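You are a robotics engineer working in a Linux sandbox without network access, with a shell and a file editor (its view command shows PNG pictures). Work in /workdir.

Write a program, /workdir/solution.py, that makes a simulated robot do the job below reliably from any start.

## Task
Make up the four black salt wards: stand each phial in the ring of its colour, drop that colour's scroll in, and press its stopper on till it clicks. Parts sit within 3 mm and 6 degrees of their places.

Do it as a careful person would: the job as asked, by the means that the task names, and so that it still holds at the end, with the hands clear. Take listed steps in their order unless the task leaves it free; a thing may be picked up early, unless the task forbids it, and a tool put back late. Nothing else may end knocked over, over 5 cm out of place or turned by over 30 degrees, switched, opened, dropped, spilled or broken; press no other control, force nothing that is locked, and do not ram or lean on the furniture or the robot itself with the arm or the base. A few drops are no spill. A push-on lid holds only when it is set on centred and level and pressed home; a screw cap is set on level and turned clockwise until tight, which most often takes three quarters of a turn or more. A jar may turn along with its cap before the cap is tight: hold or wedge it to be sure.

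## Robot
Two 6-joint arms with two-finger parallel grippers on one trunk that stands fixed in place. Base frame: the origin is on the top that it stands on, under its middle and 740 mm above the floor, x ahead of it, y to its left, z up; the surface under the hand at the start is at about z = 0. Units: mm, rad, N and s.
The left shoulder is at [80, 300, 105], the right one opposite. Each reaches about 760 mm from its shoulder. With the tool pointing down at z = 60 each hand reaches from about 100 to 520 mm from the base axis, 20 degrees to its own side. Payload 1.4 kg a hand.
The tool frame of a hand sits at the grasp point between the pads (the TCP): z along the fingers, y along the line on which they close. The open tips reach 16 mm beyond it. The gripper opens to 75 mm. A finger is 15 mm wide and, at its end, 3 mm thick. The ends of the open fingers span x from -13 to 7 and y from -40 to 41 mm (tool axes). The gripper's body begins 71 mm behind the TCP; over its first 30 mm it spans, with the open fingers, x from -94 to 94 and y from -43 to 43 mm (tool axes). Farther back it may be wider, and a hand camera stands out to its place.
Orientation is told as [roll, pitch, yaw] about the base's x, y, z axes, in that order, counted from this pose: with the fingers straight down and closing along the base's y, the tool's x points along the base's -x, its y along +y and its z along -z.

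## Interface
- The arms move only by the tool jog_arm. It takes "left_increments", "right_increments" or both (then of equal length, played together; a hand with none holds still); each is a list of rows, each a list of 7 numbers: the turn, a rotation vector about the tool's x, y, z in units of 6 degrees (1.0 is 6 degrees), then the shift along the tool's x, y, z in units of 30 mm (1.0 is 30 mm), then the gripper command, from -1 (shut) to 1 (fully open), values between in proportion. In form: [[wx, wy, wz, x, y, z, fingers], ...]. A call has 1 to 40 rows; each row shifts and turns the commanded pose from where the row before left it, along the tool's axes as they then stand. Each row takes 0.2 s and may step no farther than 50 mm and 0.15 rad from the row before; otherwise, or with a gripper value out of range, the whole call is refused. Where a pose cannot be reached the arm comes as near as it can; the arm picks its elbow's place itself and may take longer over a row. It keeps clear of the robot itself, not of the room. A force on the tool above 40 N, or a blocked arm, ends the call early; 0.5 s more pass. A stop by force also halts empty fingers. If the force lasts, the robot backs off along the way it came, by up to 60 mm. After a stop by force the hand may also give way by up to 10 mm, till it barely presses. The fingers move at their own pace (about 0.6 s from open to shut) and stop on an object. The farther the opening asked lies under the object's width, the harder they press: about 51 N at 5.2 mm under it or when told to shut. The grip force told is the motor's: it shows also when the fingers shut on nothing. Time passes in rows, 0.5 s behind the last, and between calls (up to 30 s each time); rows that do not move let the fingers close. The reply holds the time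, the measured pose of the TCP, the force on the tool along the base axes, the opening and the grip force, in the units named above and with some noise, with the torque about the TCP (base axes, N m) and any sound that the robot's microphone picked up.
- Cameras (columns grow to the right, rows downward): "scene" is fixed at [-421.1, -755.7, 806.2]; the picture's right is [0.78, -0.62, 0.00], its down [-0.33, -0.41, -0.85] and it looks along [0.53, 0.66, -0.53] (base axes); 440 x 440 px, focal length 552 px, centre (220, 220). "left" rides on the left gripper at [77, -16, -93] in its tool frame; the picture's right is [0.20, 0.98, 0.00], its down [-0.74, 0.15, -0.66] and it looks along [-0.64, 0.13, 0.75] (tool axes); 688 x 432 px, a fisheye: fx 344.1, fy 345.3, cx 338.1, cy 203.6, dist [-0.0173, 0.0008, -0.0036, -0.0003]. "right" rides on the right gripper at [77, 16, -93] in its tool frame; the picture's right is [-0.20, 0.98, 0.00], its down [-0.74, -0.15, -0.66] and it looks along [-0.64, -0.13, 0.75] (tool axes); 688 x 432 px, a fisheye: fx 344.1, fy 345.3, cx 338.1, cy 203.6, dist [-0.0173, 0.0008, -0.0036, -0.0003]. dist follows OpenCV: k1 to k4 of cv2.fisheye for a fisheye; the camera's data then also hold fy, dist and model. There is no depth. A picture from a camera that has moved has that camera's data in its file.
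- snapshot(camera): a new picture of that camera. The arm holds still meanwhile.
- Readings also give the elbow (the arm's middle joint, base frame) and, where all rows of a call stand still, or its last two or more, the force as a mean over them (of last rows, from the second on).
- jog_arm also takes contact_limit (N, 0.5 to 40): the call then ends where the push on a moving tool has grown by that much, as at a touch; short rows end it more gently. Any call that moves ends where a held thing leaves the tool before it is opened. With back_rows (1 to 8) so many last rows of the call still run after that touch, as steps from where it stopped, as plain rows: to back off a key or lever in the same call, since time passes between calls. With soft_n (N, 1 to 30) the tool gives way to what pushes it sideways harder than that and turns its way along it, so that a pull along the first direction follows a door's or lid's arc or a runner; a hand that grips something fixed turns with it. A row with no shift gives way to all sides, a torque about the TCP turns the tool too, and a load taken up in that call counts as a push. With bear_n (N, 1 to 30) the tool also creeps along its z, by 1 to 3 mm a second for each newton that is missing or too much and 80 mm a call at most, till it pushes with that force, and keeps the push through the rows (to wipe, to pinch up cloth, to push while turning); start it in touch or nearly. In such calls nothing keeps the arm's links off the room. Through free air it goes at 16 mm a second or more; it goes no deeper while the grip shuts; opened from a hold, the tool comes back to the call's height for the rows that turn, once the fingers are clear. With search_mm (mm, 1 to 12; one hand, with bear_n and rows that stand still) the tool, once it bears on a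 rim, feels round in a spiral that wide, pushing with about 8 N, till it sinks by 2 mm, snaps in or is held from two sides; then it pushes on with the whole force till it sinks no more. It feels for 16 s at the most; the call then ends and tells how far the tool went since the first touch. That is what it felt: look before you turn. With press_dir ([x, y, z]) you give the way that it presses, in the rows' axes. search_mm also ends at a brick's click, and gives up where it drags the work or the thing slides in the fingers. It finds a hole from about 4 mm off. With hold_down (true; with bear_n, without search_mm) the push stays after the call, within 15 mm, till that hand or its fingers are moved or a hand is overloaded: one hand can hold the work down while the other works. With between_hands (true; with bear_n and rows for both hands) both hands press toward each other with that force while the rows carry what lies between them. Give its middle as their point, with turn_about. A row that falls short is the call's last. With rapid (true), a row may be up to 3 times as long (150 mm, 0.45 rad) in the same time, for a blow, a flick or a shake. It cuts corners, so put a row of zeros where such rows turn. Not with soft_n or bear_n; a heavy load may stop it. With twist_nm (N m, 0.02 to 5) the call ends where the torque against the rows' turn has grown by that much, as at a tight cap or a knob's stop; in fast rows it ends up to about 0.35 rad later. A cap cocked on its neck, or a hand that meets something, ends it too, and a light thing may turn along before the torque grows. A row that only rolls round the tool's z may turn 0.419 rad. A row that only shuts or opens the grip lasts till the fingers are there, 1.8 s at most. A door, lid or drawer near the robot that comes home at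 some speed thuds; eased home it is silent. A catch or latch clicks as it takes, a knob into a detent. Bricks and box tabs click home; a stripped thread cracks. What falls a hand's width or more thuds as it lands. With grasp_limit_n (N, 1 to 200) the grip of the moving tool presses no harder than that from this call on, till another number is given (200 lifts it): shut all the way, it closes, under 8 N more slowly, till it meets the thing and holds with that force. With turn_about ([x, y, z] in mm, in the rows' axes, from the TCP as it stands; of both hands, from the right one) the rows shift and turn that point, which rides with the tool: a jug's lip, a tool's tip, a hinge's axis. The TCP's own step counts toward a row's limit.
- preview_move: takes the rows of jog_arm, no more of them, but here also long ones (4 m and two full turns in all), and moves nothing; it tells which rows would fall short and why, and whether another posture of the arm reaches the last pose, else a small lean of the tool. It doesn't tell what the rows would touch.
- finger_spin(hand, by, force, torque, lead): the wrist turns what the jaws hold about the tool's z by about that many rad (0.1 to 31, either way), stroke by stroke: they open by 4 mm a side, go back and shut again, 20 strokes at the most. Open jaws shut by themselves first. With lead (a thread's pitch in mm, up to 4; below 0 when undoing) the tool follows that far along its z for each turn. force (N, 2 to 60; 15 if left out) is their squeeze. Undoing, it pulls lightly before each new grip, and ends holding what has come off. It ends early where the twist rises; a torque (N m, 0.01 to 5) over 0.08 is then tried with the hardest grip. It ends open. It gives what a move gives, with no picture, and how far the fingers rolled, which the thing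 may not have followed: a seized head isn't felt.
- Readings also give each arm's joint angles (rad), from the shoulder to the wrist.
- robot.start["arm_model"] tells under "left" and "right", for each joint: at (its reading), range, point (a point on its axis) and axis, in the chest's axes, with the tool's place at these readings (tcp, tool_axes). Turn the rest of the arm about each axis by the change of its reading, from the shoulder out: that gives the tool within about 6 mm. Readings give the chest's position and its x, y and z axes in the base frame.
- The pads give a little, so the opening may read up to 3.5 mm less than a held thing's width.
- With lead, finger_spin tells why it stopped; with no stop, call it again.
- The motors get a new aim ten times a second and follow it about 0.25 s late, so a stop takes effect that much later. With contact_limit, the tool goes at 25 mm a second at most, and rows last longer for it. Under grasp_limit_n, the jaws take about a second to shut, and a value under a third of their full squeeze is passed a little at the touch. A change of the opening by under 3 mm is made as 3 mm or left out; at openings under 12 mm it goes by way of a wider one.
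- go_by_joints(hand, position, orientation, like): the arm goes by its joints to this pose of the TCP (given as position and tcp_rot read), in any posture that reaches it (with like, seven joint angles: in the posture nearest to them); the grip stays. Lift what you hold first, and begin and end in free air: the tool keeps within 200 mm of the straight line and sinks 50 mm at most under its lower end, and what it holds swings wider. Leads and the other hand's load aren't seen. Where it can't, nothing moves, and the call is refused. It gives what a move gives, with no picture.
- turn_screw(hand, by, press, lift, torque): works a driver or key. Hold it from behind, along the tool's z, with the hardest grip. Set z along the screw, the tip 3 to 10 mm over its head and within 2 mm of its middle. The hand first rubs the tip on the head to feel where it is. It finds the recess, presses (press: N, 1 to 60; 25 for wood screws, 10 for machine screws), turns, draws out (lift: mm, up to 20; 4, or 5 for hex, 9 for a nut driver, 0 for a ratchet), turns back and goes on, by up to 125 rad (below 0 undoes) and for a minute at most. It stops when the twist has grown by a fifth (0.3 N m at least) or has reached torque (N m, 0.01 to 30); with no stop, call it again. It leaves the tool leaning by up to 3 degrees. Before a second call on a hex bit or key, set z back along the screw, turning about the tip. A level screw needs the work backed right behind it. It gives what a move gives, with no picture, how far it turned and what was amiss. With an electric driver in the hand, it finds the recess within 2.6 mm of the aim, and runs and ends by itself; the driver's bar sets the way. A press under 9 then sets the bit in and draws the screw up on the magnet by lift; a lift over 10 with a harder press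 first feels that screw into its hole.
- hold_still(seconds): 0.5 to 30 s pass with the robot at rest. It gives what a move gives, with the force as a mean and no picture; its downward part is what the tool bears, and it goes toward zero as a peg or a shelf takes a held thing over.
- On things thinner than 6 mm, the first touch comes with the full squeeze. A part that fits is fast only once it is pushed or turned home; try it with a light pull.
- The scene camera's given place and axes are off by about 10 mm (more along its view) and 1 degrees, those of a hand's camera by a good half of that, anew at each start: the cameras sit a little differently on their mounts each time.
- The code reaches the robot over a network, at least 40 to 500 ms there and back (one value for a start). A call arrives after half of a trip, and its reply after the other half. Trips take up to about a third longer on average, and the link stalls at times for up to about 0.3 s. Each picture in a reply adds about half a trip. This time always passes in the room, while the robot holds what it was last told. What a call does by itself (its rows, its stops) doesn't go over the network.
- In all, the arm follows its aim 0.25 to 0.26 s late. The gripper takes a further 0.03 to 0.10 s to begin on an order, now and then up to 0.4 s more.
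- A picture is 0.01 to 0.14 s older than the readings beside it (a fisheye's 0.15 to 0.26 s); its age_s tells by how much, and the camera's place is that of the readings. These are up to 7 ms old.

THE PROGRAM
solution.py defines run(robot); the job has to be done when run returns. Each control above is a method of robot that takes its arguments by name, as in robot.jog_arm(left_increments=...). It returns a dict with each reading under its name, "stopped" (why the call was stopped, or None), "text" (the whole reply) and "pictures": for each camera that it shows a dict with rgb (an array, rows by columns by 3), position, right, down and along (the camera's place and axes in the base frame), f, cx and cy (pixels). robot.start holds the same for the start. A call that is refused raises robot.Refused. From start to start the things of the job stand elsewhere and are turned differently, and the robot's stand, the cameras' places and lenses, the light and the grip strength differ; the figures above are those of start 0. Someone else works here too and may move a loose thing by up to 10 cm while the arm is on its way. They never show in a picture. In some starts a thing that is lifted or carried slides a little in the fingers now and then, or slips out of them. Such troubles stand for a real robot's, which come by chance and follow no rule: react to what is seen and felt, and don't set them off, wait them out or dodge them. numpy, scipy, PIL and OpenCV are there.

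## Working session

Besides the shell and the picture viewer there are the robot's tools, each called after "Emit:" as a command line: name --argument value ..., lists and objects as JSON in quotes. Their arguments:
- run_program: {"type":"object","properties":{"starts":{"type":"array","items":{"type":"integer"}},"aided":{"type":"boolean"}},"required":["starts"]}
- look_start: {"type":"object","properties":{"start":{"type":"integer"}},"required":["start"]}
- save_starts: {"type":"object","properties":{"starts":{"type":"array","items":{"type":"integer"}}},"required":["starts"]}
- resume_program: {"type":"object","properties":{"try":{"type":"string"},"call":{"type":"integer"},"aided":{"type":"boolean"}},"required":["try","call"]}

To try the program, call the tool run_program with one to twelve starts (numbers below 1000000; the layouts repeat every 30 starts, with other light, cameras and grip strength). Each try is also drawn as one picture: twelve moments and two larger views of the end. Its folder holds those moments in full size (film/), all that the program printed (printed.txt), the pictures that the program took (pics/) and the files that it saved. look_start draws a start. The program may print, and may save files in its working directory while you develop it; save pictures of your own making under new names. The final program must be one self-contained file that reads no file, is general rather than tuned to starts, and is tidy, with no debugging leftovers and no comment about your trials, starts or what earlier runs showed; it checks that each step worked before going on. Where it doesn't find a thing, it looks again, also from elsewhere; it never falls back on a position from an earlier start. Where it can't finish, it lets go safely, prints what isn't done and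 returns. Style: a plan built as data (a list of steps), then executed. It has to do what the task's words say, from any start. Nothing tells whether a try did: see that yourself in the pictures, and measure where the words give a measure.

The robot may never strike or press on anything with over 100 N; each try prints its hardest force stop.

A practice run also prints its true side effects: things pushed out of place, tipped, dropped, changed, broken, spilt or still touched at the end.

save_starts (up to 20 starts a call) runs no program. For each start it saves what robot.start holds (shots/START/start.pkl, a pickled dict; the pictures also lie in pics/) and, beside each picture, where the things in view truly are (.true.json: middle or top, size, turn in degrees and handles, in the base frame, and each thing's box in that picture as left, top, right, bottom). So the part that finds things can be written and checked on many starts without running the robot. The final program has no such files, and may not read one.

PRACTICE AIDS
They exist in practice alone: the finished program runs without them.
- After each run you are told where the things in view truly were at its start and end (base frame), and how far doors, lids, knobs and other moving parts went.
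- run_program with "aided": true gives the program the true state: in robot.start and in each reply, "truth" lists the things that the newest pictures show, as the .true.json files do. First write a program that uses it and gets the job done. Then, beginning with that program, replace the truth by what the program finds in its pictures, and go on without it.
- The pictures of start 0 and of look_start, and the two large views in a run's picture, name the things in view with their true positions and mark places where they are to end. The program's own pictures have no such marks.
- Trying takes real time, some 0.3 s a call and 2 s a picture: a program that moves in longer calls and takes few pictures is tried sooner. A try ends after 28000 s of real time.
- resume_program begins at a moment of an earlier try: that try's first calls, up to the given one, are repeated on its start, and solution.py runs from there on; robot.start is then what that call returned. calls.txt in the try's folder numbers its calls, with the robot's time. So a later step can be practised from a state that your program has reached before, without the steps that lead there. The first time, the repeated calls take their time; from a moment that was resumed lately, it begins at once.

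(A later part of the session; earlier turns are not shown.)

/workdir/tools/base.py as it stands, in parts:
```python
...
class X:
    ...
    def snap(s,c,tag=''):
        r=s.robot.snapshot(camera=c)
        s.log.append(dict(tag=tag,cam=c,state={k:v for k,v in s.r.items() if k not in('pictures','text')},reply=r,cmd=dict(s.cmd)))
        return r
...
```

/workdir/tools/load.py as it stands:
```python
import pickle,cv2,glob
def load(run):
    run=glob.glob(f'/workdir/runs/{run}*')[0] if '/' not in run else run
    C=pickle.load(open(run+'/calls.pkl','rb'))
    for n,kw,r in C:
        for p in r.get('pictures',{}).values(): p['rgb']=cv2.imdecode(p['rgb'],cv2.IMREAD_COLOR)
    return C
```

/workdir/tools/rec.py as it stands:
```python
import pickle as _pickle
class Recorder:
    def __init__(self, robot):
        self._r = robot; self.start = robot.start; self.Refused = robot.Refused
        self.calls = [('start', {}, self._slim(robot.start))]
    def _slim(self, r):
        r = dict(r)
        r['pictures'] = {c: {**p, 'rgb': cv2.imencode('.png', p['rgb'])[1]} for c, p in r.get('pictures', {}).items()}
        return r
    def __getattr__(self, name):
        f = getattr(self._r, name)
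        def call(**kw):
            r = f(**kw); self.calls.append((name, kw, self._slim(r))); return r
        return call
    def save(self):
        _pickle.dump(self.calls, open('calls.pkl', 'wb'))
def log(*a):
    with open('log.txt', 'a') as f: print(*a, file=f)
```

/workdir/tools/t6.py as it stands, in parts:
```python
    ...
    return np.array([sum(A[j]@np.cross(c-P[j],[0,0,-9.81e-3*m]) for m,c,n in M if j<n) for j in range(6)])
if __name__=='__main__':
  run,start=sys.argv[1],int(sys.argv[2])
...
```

Emit:
run_program --starts '[101,94,95,102,103,107,108,116]' --aided true

```text
start 101: the program ran to its end; ended at 75 s after 47 calls; force stops 0; side effects: none; picture: runs/007_start101/film.png
truly, at the start (base frame, mm): soapstone holder middle [341.0, 134.0, 16.0], turned 176.0 degrees; green phial middle [359.0, 423.0, 54.0], turned -84.0 degrees; green scroll middle [314.0, -62.0, 18.0], turned -113.0 degrees; yellow phial middle [228.0, 409.0, 54.0], turned -84.0 degrees; yellow scroll middle [374.0, -166.0, 36.0], turned -2.0 degrees; red phial middle [435.0, 341.0, 54.0], turned -84.0 degrees; red scroll middle [179.0, -53.0, 18.0], turned -52.0 degrees; blue phial middle [303.0, 327.0, 54.0], turned -84.0 degrees; blue scroll middle [501.0, -196.0, 36.0], turned 85.0 degrees; green stopper middle [428.0, -176.0, 30.0], turned 102.0 degrees; yellow stopper middle [333.0, -288.0, 12.0], turned -90.0 degrees; red stopper middle [447.0, -109.0, 30.0], turned -88.0 degrees; blue stopper middle [167.0, -187.0, 12.0], turned -102.0 degrees; phial board middle [332.0, 380.0, 9.0], turned -84.0 degrees; stopper board middle [360.0, -159.0, 9.0], turned -90.0 degrees; ward set leaflet middle [626.0, 129.0, 133.0], turned -89.0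 degrees
truly, at the end (base frame, mm): soapstone holder middle [341.0, 134.0, 16.0], turned 176.0 degrees; green phial middle [359.0, 423.0, 54.0], turned -84.0 degrees; green scroll middle [314.0, -62.0, 18.0], turned -113.0 degrees; yellow phial middle [228.0, 409.0, 54.0], turned -84.0 degrees; yellow scroll middle [374.0, -166.0, 36.0], turned -2.0 degrees; red phial middle [435.0, 341.0, 54.0], turned -84.0 degrees; red scroll middle [179.0, -53.0, 18.0], turned -52.0 degrees; blue phial middle [303.0, 327.0, 54.0], turned -84.0 degrees; blue scroll middle [501.0, -196.0, 36.0], turned 85.0 degrees; green stopper middle [428.0, -176.0, 30.0], turned 102.0 degrees; yellow stopper middle [333.0, -288.0, 12.0], turned -90.0 degrees; red stopper middle [447.0, -109.0, 30.0], turned -88.0 degrees; blue stopper middle [167.0, -187.0, 12.0], turned -102.0 degrees; purple t-shirt middle [190.0, -490.0, 26.0], its own corners (two of the hem, then the upper outer ends) [[102.0, -443.0, 2.0], [218.0, -561.0, 2.0], [237.0, -539.0, 16.0], [168.0, -416.0, 1.0]], the middle of its top edge [297.0, -554.0, 8.0], 20% lying open; phial board middle [332.0, 380.0, 9.0], turned -84.0 degrees; stopper board middle [360.0, -159.0, 9.0], turned -90.0 degrees

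start 94: the program ran to its end; ended at 63 s after 47 calls; force stops 0; side effects: none; picture: runs/007_start94/film.png
truly, at the start (base frame, mm): soapstone holder middle [345.0, 122.0, 16.0], turned -60.0 degrees; green phial middle [380.0, 455.0, 54.0], turned -86.0 degrees; green scroll middle [413.0, -192.0, 36.0], turned 116.0 degrees; yellow phial middle [248.0, 444.0, 54.0], turned -86.0 degrees; yellow scroll middle [485.0, -196.0, 18.0], turned -26.0 degrees; red phial middle [453.0, 370.0, 54.0], turned -86.0 degrees; red scroll middle [288.0, -30.0, 18.0], turned 119.0 degrees; blue phial middle [321.0, 360.0, 54.0], turned -86.0 degrees; blue scroll middle [393.0, -263.0, 8.0], turned -5.0 degrees; green stopper middle [349.0, -215.0, 30.0], turned -16.0 degrees; yellow stopper middle [505.0, -142.0, 13.0], turned 84.0 degrees; red stopper middle [455.0, -287.0, 12.0], turned -54.0 degrees; blue stopper middle [221.0, -167.0, 30.0], turned 77.0 degrees; phial board middle [351.0, 412.0, 9.0], turned -86.0 degrees; stopper board middle [335.0, -160.0, 9.0], turned -95.0 degrees; purple t-shirt middle [190.0, -490.0, 26.0], its own corners (two of the hem, then the upper outer ends) [[102.0, -443.0, 2.0], [218.0, -561.0, 2.0], [237.0, -539.0, 16.0], [168.0, -416.0, 1.0]], the middle of its top edge [297.0, -554.0, 8.0], 20% lying open
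truly, at the end (base frame, mm): soapstone holder middle [345.0, 122.0, 16.0], turned -60.0 degrees; green phial middle [380.0, 455.0, 54.0], turned -86.0 degrees; green scroll middle [413.0, -192.0, 36.0], turned 116.0 degrees; yellow phial middle [248.0, 444.0, 54.0], turned -86.0 degrees; yellow scroll middle [485.0, -196.0, 18.0], turned -26.0 degrees; red phial middle [453.0, 370.0, 54.0], turned -86.0 degrees; red scroll middle [288.0, -30.0, 18.0], turned 119.0 degrees; blue phial middle [321.0, 360.0, 54.0], turned -86.0 degrees; blue scroll middle [393.0, -263.0, 8.0], turned -5.0 degrees; green stopper middle [349.0, -215.0, 30.0], turned -16.0 degrees; yellow stopper middle [505.0, -142.0, 13.0], turned 84.0 degrees; red stopper middle [455.0, -287.0, 12.0], turned -54.0 degrees; blue stopper middle [221.0, -167.0, 30.0], turned 77.0 degrees; purple t-shirt middle [190.0, -490.0, 26.0], its own corners (two of the hem, then the upper outer ends) [[102.0, -443.0, 2.0], [218.0, -561.0, 2.0], [237.0, -539.0, 16.0], [168.0, -416.0, 1.0]], the middle of its top edge [297.0, -554.0, 8.0], 20% lying open; phial board middle [351.0, 412.0, 9.0], turned -86.0 degrees; stopper board middle [335.0, -160.0, 9.0], turned -95.0 degrees

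start 95: the program ran to its end; ended at 81 s after 47 calls; force stops 0; side effects: none; picture: runs/007_start95/film.png
truly, at the start (base frame, mm): soapstone holder middle [360.0, 72.0, 16.0], turned 50.0 degrees; green phial middle [373.0, 473.0, 54.0], turned -84.0 degrees; green scroll middle [418.0, -275.0, 18.0], turned -179.0 degrees; yellow phial middle [242.0, 459.0, 54.0], turned -84.0 degrees; yellow scroll middle [341.0, -141.0, 36.0], turned 77.0 degrees; red phial middle [448.0, 391.0, 54.0], turned -84.0 degrees; red scroll middle [259.0, -66.0, 36.0], turned 156.0 degrees; blue phial middle [317.0, 377.0, 54.0], turned -84.0 degrees; blue scroll middle [399.0, -192.0, 36.0], turned -84.0 degrees; green stopper middle [509.0, -124.0, 16.0], turned -101.0 degrees; yellow stopper middle [345.0, -268.0, 12.0], turned -112.0 degrees; red stopper middle [477.0, -271.0, 12.0], turned -54.0 degrees; blue stopper middle [270.0, -201.0, 30.0], turned -99.0 degrees; phial board middle [345.0, 430.0, 9.0], turned -84.0 degrees; stopper board middle [334.0, -146.0, 9.0], turned -94.0 degrees; purple t-shirt middle [190.0, -490.0, 26.0], its own corners (two of the hem, then the upper outer ends) [[102.0, -443.0, 2.0], [218.0, -561.0, 2.0], [237.0, -539.0, 16.0], [168.0, -416.0, 1.0]], the middle of its top edge [297.0, -554.0, 8.0], 20% lying open
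truly, at the end (base frame, mm): soapstone holder middle [360.0, 72.0, 16.0], turned 50.0 degrees; green phial middle [373.0, 473.0, 54.0], turned -84.0 degrees; green scroll middle [418.0, -275.0, 18.0], turned -179.0 degrees; yellow phial middle [242.0, 459.0, 54.0], turned -84.0 degrees; yellow scroll middle [341.0, -141.0, 36.0], turned 77.0 degrees; red phial middle [448.0, 391.0, 54.0], turned -84.0 degrees; red scroll middle [259.0, -66.0, 36.0], turned 156.0 degrees; blue phial middle [317.0, 377.0, 54.0], turned -84.0 degrees; blue scroll middle [399.0, -192.0, 36.0], turned -84.0 degrees; green stopper middle [509.0, -124.0, 16.0], turned -101.0 degrees; yellow stopper middle [345.0, -268.0, 12.0], turned -112.0 degrees; red stopper middle [477.0, -271.0, 12.0], turned -54.0 degrees; blue stopper middle [270.0, -201.0, 30.0], turned -99.0 degrees; purple t-shirt middle [190.0, -490.0, 26.0], its own corners (two of the hem, then the upper outer ends) [[102.0, -443.0, 2.0], [218.0, -561.0, 2.0], [237.0, -539.0, 16.0], [168.0, -416.0, 1.0]], the middle of its top edge [297.0, -554.0, 8.0], 20% lying open; phial board middle [345.0, 430.0, 9.0], turned -84.0 degrees; stopper board middle [334.0, -146.0, 9.0], turned -94.0 degrees

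start 102: the program ran to its end; ended at 75 s after 47 calls; force stops 0; side effects: none; picture: runs/007_start102/film.png
truly, at the start (base frame, mm): soapstone holder middle [388.0, -162.0, 16.0], turned 83.0 degrees; green phial middle [374.0, 170.0, 54.0], turned -86.0 degrees; green scroll middle [421.0, -506.0, 36.0], turned -34.0 degrees; yellow phial middle [243.0, 162.0, 54.0], turned -86.0 degrees; yellow scroll middle [439.0, -466.0, 36.0], turned -80.0 degrees; red phial middle [446.0, 84.0, 54.0], turned -86.0 degrees; red scroll middle [206.0, -361.0, 18.0], turned -144.0 degrees; blue phial middle [314.0, 76.0, 54.0], turned -86.0 degrees; blue scroll middle [420.0, -349.0, 18.0], turned 135.0 degrees; green stopper middle [395.0, -570.0, 12.0], turned 78.0 degrees; yellow stopper middle [308.0, -364.0, 12.0], turned -56.0 degrees; red stopper middle [460.0, -556.0, 13.0], turned -3.0 degrees; blue stopper middle [196.0, -558.0, 12.0], turned -84.0 degrees; phial board middle [345.0, 128.0, 9.0], turned -86.0 degrees; stopper board middle [360.0, -459.0, 9.0], turned -90.0 degrees; purple t-shirt middle [190.0, -790.0, 26.0], its own corners (two of the hem, then the upper outer ends) [[102.0, -743.0, 2.0], [218.0, -861.0, 2.0], [237.0, -839.0, 16.0], [168.0, -716.0, 1.0]], the middle of its top edge [297.0, -854.0, 8.0], 20% lying open
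truly, at the end (base frame, mm): soapstone holder middle [388.0, -162.0, 16.0], turned 83.0 degrees; green phial middle [374.0, 170.0, 54.0], turned -86.0 degrees; green scroll middle [421.0, -506.0, 36.0], turned -34.0 degrees; yellow phial middle [243.0, 162.0, 54.0], turned -86.0 degrees; yellow scroll middle [439.0, -466.0, 36.0], turned -80.0 degrees; red phial middle [446.0, 84.0, 54.0], turned -86.0 degrees; red scroll middle [206.0, -361.0, 18.0], turned -144.0 degrees; blue phial middle [314.0, 76.0, 54.0], turned -86.0 degrees; blue scroll middle [420.0, -349.0, 18.0], turned 135.0 degrees; green stopper middle [395.0, -570.0, 12.0], turned 78.0 degrees; yellow stopper middle [308.0, -364.0, 12.0], turned -56.0 degrees; red stopper middle [460.0, -556.0, 13.0], turned -3.0 degrees; blue stopper middle [196.0, -558.0, 12.0], turned -84.0 degrees; stopper board middle [360.0, -459.0, 9.0], turned -90.0 degrees; phial board middle [345.0, 128.0, 9.0], turned -86.0 degrees; purple t-shirt middle [190.0, -790.0, 26.0], its own corners (two of the hem, then the upper outer ends) [[102.0, -743.0, 2.0], [218.0, -861.0, 2.0], [237.0, -839.0, 16.0], [168.0, -716.0, 1.0]], the middle of its top edge [297.0, -854.0, 8.0], 20% lying open

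start 103: the program ran to its end; ended at 79 s after 47 calls; force stops 0; side effects: none; picture: runs/007_start103/film.png
truly, at the start (base frame, mm): soapstone holder middle [363.0, -166.0, 16.0], turned -75.0 degrees; green phial middle [386.0, 134.0, 54.0], turned -94.0 degrees; green scroll middle [313.0, -579.0, 18.0], turned 64.0 degrees; yellow phial middle [254.0, 143.0, 54.0], turned -94.0 degrees; yellow scroll middle [426.0, -309.0, 18.0], turned 34.0 degrees; red phial middle [445.0, 40.0, 54.0], turned -94.0 degrees; red scroll middle [215.0, -365.0, 36.0], turned 94.0 degrees; blue phial middle [314.0, 49.0, 54.0], turned -94.0 degrees; blue scroll middle [335.0, -450.0, 36.0], turned 105.0 degrees; green stopper middle [513.0, -387.0, 12.0], turned -53.0 degrees; yellow stopper middle [286.0, -418.0, 30.0], turned 177.0 degrees; blue stopper middle [184.0, -563.0, 12.0], turned -93.0 degrees; purple t-shirt middle [190.0, -790.0, 26.0], its own corners (two of the hem, then the upper outer ends) [[102.0, -743.0, 2.0], [218.0, -861.0, 2.0], [237.0, -839.0, 16.0], [168.0, -716.0, 1.0]], the middle of its top edge [297.0, -854.0, 8.0], 20% lying open; phial board middle [351.0, 96.0, 9.0], turned -94.0 degrees; stopper board middle [327.0, -414.0, 9.0], turned -79.0 degrees
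truly, at the end (base frame, mm): soapstone holder middle [363.0, -166.0, 16.0], turned -75.0 degrees; green phial middle [386.0, 134.0, 54.0], turned -94.0 degrees; green scroll middle [313.0, -579.0, 18.0], turned 64.0 degrees; yellow phial middle [254.0, 143.0, 54.0], turned -94.0 degrees; yellow scroll middle [426.0, -309.0, 18.0], turned 34.0 degrees; red phial middle [445.0, 40.0, 54.0], turned -94.0 degrees; red scroll middle [215.0, -365.0, 36.0], turned 94.0 degrees; blue phial middle [314.0, 49.0, 54.0], turned -94.0 degrees; blue scroll middle [335.0, -450.0, 36.0], turned 105.0 degrees; green stopper middle [513.0, -387.0, 12.0], turned -53.0 degrees; yellow stopper middle [286.0, -418.0, 30.0], turned 177.0 degrees; red stopper middle [359.0, -501.0, 12.0], turned -11.0 degrees; blue stopper middle [184.0, -563.0, 12.0], turned -93.0 degrees; stopper board middle [327.0, -414.0, 9.0], turned -79.0 degrees; phial board middle [351.0, 96.0, 9.0], turned -94.0 degrees; purple t-shirt middle [190.0, -790.0, 26.0], its own corners (two of the hem, then the upper outer ends) [[102.0, -743.0, 2.0], [218.0, -861.0, 2.0], [237.0, -839.0, 16.0], [168.0, -716.0, 1.0]], the middle of its top edge [297.0, -854.0, 8.0], 20% lying open

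start 107: the program ran to its end; ended at 61 s after 47 calls; force stops 0; side effects: none; picture: runs/007_start107/film.png
truly, at the start (base frame, mm): soapstone holder middle [328.0, -29.0, 16.0], turned -164.0 degrees; green phial middle [342.0, 231.0, 54.0], turned -90.0 degrees; green scroll middle [272.0, -475.0, 8.0], turned -7.0 degrees; yellow phial middle [210.0, 231.0, 54.0], turned -90.0 degrees; yellow scroll middle [306.0, -389.0, 36.0], turned 108.0 degrees; red phial middle [408.0, 141.0, 54.0], turned -90.0 degrees; red scroll middle [228.0, -244.0, 18.0], turned -41.0 degrees; blue phial middle [276.0, 141.0, 54.0], turned -90.0 degrees; blue scroll middle [265.0, -375.0, 36.0], turned -103.0 degrees; green stopper middle [333.0, -287.0, 13.0], turned 28.0 degrees; yellow stopper middle [405.0, -290.0, 13.0], turned 175.0 degrees; red stopper middle [232.0, -466.0, 12.0], turned 7.0 degrees; phial board middle [310.0, 191.0, 9.0], turned -90.0 degrees; stopper board middle [296.0, -380.0, 9.0], turned -97.0 degrees; ward set leaflet middle [577.0, -86.0, 133.0], turned -89.0 degrees
truly, at the end (base frame, mm): soapstone holder middle [328.0, -29.0, 16.0], turned -164.0 degrees; green phial middle [342.0, 231.0, 54.0], turned -90.0 degrees; green scroll middle [272.0, -475.0, 8.0], turned -7.0 degrees; yellow phial middle [210.0, 231.0, 54.0], turned -90.0 degrees; yellow scroll middle [306.0, -389.0, 36.0], turned 108.0 degrees; red phial middle [408.0, 141.0, 54.0], turned -90.0 degrees; red scroll middle [228.0, -244.0, 18.0], turned -41.0 degrees; blue phial middle [276.0, 141.0, 54.0], turned -90.0 degrees; blue scroll middle [265.0, -375.0, 36.0], turned -103.0 degrees; green stopper middle [333.0, -287.0, 13.0], turned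 28.0 degrees; yellow stopper middle [405.0, -290.0, 13.0], turned 175.0 degrees; red stopper middle [232.0, -466.0, 12.0], turned 7.0 degrees; blue stopper middle [121.0, -450.0, 12.0], turned 116.0 degrees; stopper board middle [296.0, -380.0, 9.0], turned -97.0 degrees; phial board middle [310.0, 191.0, 9.0], turned -90.0 degrees; purple t-shirt middle [140.0, -690.0, 26.0], its own corners (two of the hem, then the upper outer ends) [[52.0, -643.0, 2.0], [168.0, -761.0, 2.0], [187.0, -739.0, 16.0], [118.0, -616.0, 1.0]], the middle of its top edge [247.0, -754.0, 8.0], 20% lying open

start 108: the program ran to its end; ended at 62 s after 47 calls; force stops 0; side effects: none; picture: runs/007_start108/film.png
truly, at the start (base frame, mm): soapstone holder middle [329.0, 61.0, 16.0], turned -26.0 degrees; green phial middle [392.0, 431.0, 54.0], turned -90.0 degrees; green scroll middle [482.0, -265.0, 36.0], turned -116.0 degrees; yellow phial middle [260.0, 431.0, 54.0], turned -90.0 degrees; yellow scroll middle [396.0, -316.0, 8.0], turned -6.0 degrees; red phial middle [458.0, 341.0, 54.0], turned -90.0 degrees; red scroll middle [302.0, -133.0, 36.0], turned -23.0 degrees; blue phial middle [326.0, 341.0, 54.0], turned -90.0 degrees; blue scroll middle [494.0, -200.0, 36.0], turned 135.0 degrees; green stopper middle [557.0, -350.0, 12.0], turned -107.0 degrees; yellow stopper middle [399.0, -113.0, 13.0], turned -12.0 degrees; red stopper middle [452.0, -153.0, 30.0], turned 171.0 degrees; stopper board middle [427.0, -219.0, 9.0], turned -96.0 degrees; phial board middle [360.0, 391.0, 9.0], turned -90.0 degrees; ward set leaflet middle [617.0, 116.0, 133.0], turned -90.0 degrees; purple t-shirt middle [190.0, -490.0, 26.0], its own corners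 (two of the hem, then the upper outer ends) [[102.0, -443.0, 2.0], [218.0, -561.0, 2.0], [237.0, -539.0, 16.0], [168.0, -416.0, 1.0]], the middle of its top edge [297.0, -554.0, 8.0], 20% lying open
truly, at the end (base frame, mm): soapstone holder middle [329.0, 61.0, 16.0], turned -26.0 degrees; green phial middle [392.0, 431.0, 54.0], turned -90.0 degrees; green scroll middle [482.0, -265.0, 36.0], turned -116.0 degrees; yellow phial middle [260.0, 431.0, 54.0], turned -90.0 degrees; yellow scroll middle [396.0, -316.0, 8.0], turned -6.0 degrees; red phial middle [458.0, 341.0, 54.0], turned -90.0 degrees; red scroll middle [302.0, -133.0, 36.0], turned -23.0 degrees; blue phial middle [326.0, 341.0, 54.0], turned -90.0 degrees; blue scroll middle [494.0, -200.0, 36.0], turned 135.0 degrees; green stopper middle [557.0, -350.0, 12.0], turned -107.0 degrees; yellow stopper middle [399.0, -113.0, 13.0], turned -12.0 degrees; red stopper middle [452.0, -153.0, 30.0], turned 171.0 degrees; purple t-shirt middle [190.0, -490.0, 26.0], its own corners (two of the hem, then the upper outer ends) [[102.0, -443.0, 2.0], [218.0, -561.0, 2.0], [237.0, -539.0, 16.0], [168.0, -416.0, 1.0]], the middle of its top edge [297.0, -554.0, 8.0], 20% lying open; phial board middle [360.0, 391.0, 9.0], turned -90.0 degrees; stopper board middle [427.0, -219.0, 9.0], turned -96.0 degrees; folded purple t-shirt middle [160.0, -777.0, 31.0], turned -89.0 degrees

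start 116: the program ran to its end; ended at 69 s after 47 calls; force stops 0; side effects: none; picture: runs/007_start116/film.png
truly, at the start (base frame, mm): soapstone holder middle [341.0, 40.0, 16.0], turned -155.0 degrees; green phial middle [385.0, 435.0, 54.0], turned -95.0 degrees; green scroll middle [305.0, -187.0, 36.0], turned -87.0 degrees; yellow phial middle [254.0, 446.0, 54.0], turned -95.0 degrees; yellow scroll middle [464.0, -58.0, 8.0], turned 0.0 degrees; red phial middle [444.0, 340.0, 54.0], turned -95.0 degrees; red scroll middle [179.0, -91.0, 18.0], turned -166.0 degrees; blue phial middle [312.0, 351.0, 54.0], turned -95.0 degrees; blue scroll middle [314.0, -86.0, 36.0], turned 179.0 degrees; green stopper middle [337.0, -272.0, 12.0], turned -119.0 degrees; yellow stopper middle [487.0, -281.0, 12.0], turned -4.0 degrees; red stopper middle [420.0, -41.0, 12.0], turned -79.0 degrees; blue stopper middle [157.0, -187.0, 12.0], turned 12.0 degrees; phial board middle [350.0, 398.0, 9.0], turned -95.0 degrees; stopper board middle [360.0, -159.0, 9.0], turned -90.0 degrees; ward set leaflet middle [617.0, 116.0, 133.0], turned -90.0 degrees
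truly, at the end (base frame, mm): soapstone holder middle [341.0, 40.0, 16.0], turned -155.0 degrees; green phial middle [385.0, 435.0, 54.0], turned -95.0 degrees; green scroll middle [305.0, -187.0, 36.0], turned -87.0 degrees; yellow phial middle [254.0, 446.0, 54.0], turned -95.0 degrees; yellow scroll middle [464.0, -58.0, 8.0], turned 0.0 degrees; red phial middle [444.0, 340.0, 54.0], turned -95.0 degrees; red scroll middle [179.0, -91.0, 18.0], turned -166.0 degrees; blue phial middle [312.0, 351.0, 54.0], turned -95.0 degrees; blue scroll middle [314.0, -86.0, 36.0], turned 179.0 degrees; green stopper middle [337.0, -272.0, 12.0], turned -119.0 degrees; yellow stopper middle [487.0, -281.0, 12.0], turned -4.0 degrees; red stopper middle [420.0, -41.0, 12.0], turned -79.0 degrees; blue stopper middle [157.0, -187.0, 12.0], turned 12.0 degrees; purple t-shirt middle [190.0, -490.0, 26.0], its own corners (two of the hem, then the upper outer ends) [[102.0, -443.0, 2.0], [218.0, -561.0, 2.0], [237.0, -539.0, 16.0], [168.0, -416.0, 1.0]], the middle of its top edge [297.0, -554.0, 8.0], 20% lying open; phial board middle [350.0, 398.0, 9.0], turned -95.0 degrees; stopper board middle [360.0, -159.0, 9.0], turned -90.0 degrees
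```

```bash
cd /workdir
cat > tools/sheet.py <<'E'
import sys; sys.path.insert(0,'/workdir/tools')
from load import load
import numpy as np, cv2
def sheet(ims,cols,scale=1,out='/workdir/v/a.png'):
    ims=[cv2.resize(i,None,fx=scale,fy=scale,interpolation=cv2.INTER_AREA if scale<1 else cv2.INTER_CUBIC) for i in ims]
    h=max(i.shape[0] for i in ims); w=max(i.shape[1] for i in ims); rows=-(-len(ims)//cols)
    S=np.zeros((rows*h,cols*w,3),np.uint8)
    for k,i in enumerate(ims): S[k//cols*h:k//cols*h+i.shape[0],k%cols*w:k%cols*w+i.shape[1]]=i
    cv2.imwrite(out,S[...,::-1])
if __name__=='__main__':
    C=load(sys.argv[1]); P=[(i,p['rgb']) for i,(n,kw,r) in enumerate(C) if n=='snapshot' for p in r['pictures'].values()]
    a,b=int(sys.argv[2]),int(sys.argv[3]); ims=[]
    for i,im in P:
        if a<=i<=b:
            im=np.ascontiguousarray(im[::-1,::-1]); cv2.putText(im,str(i),(300,40),0,1.2,(0,255,255),3); ims.append(im)
    sheet(ims,int(sys.argv[4]),float(sys.argv[5]))
E
python3 tools/sheet.py 007_start95 0 100 4 0.55
```

```text
(no output)
```

View /workdir/v/a.png

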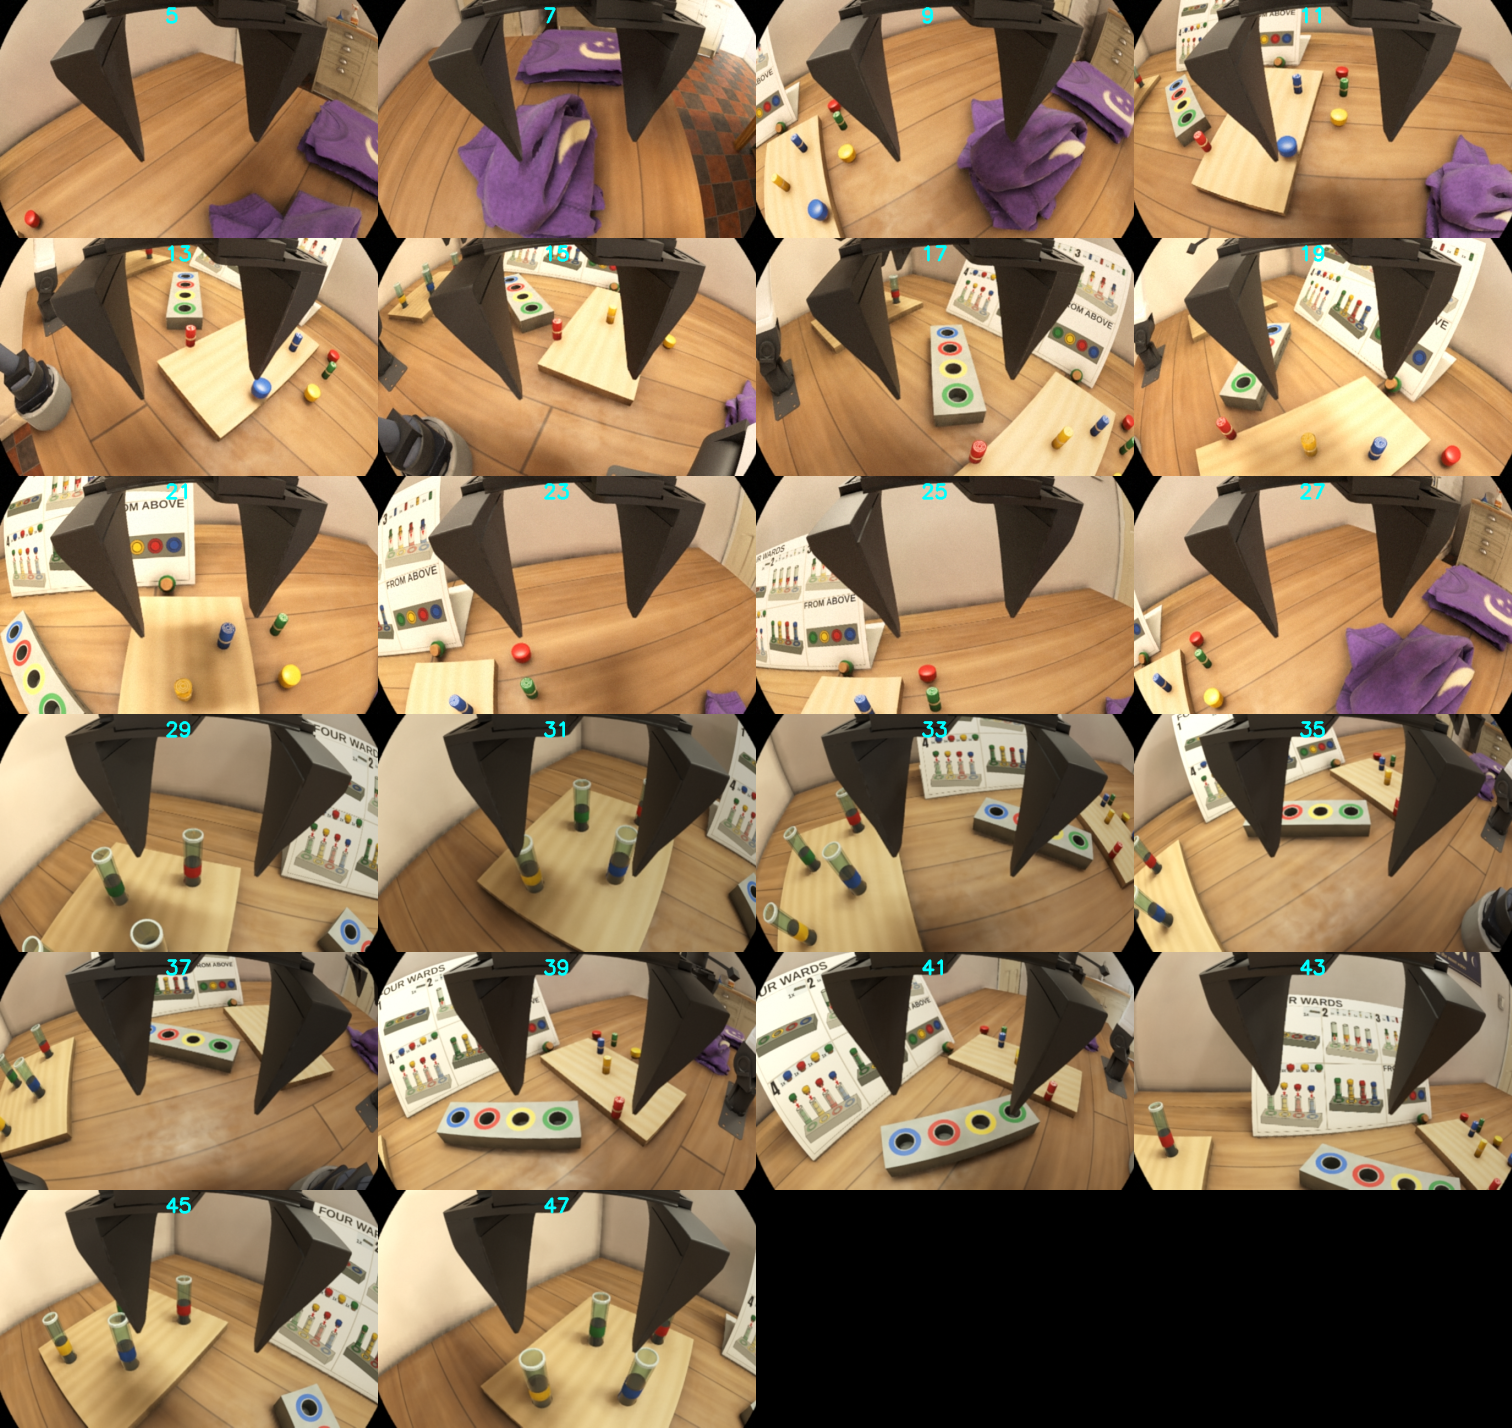

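```bash
cd /workdir && cat > /tmp/t.py <<'E'
import sys; sys.path.insert(0,'/workdir/tools')
from load import load
from sheet import sheet
import numpy as np, cv2
ims=[]
for run in('007_start95','007_start102'):
    C=load(run)
    for h in('left','right'):
        P=np.array([r['pictures'][h]['rgb'] for n,kw,r in C if h in r['pictures']])
        m=P.astype(np.float32).mean(0).astype(np.uint8)
        ims.append(m[120:400,100:600])
sheet(ims,2,1.7)
E
python3 /tmp/t.py
```

```text
(no output)
```

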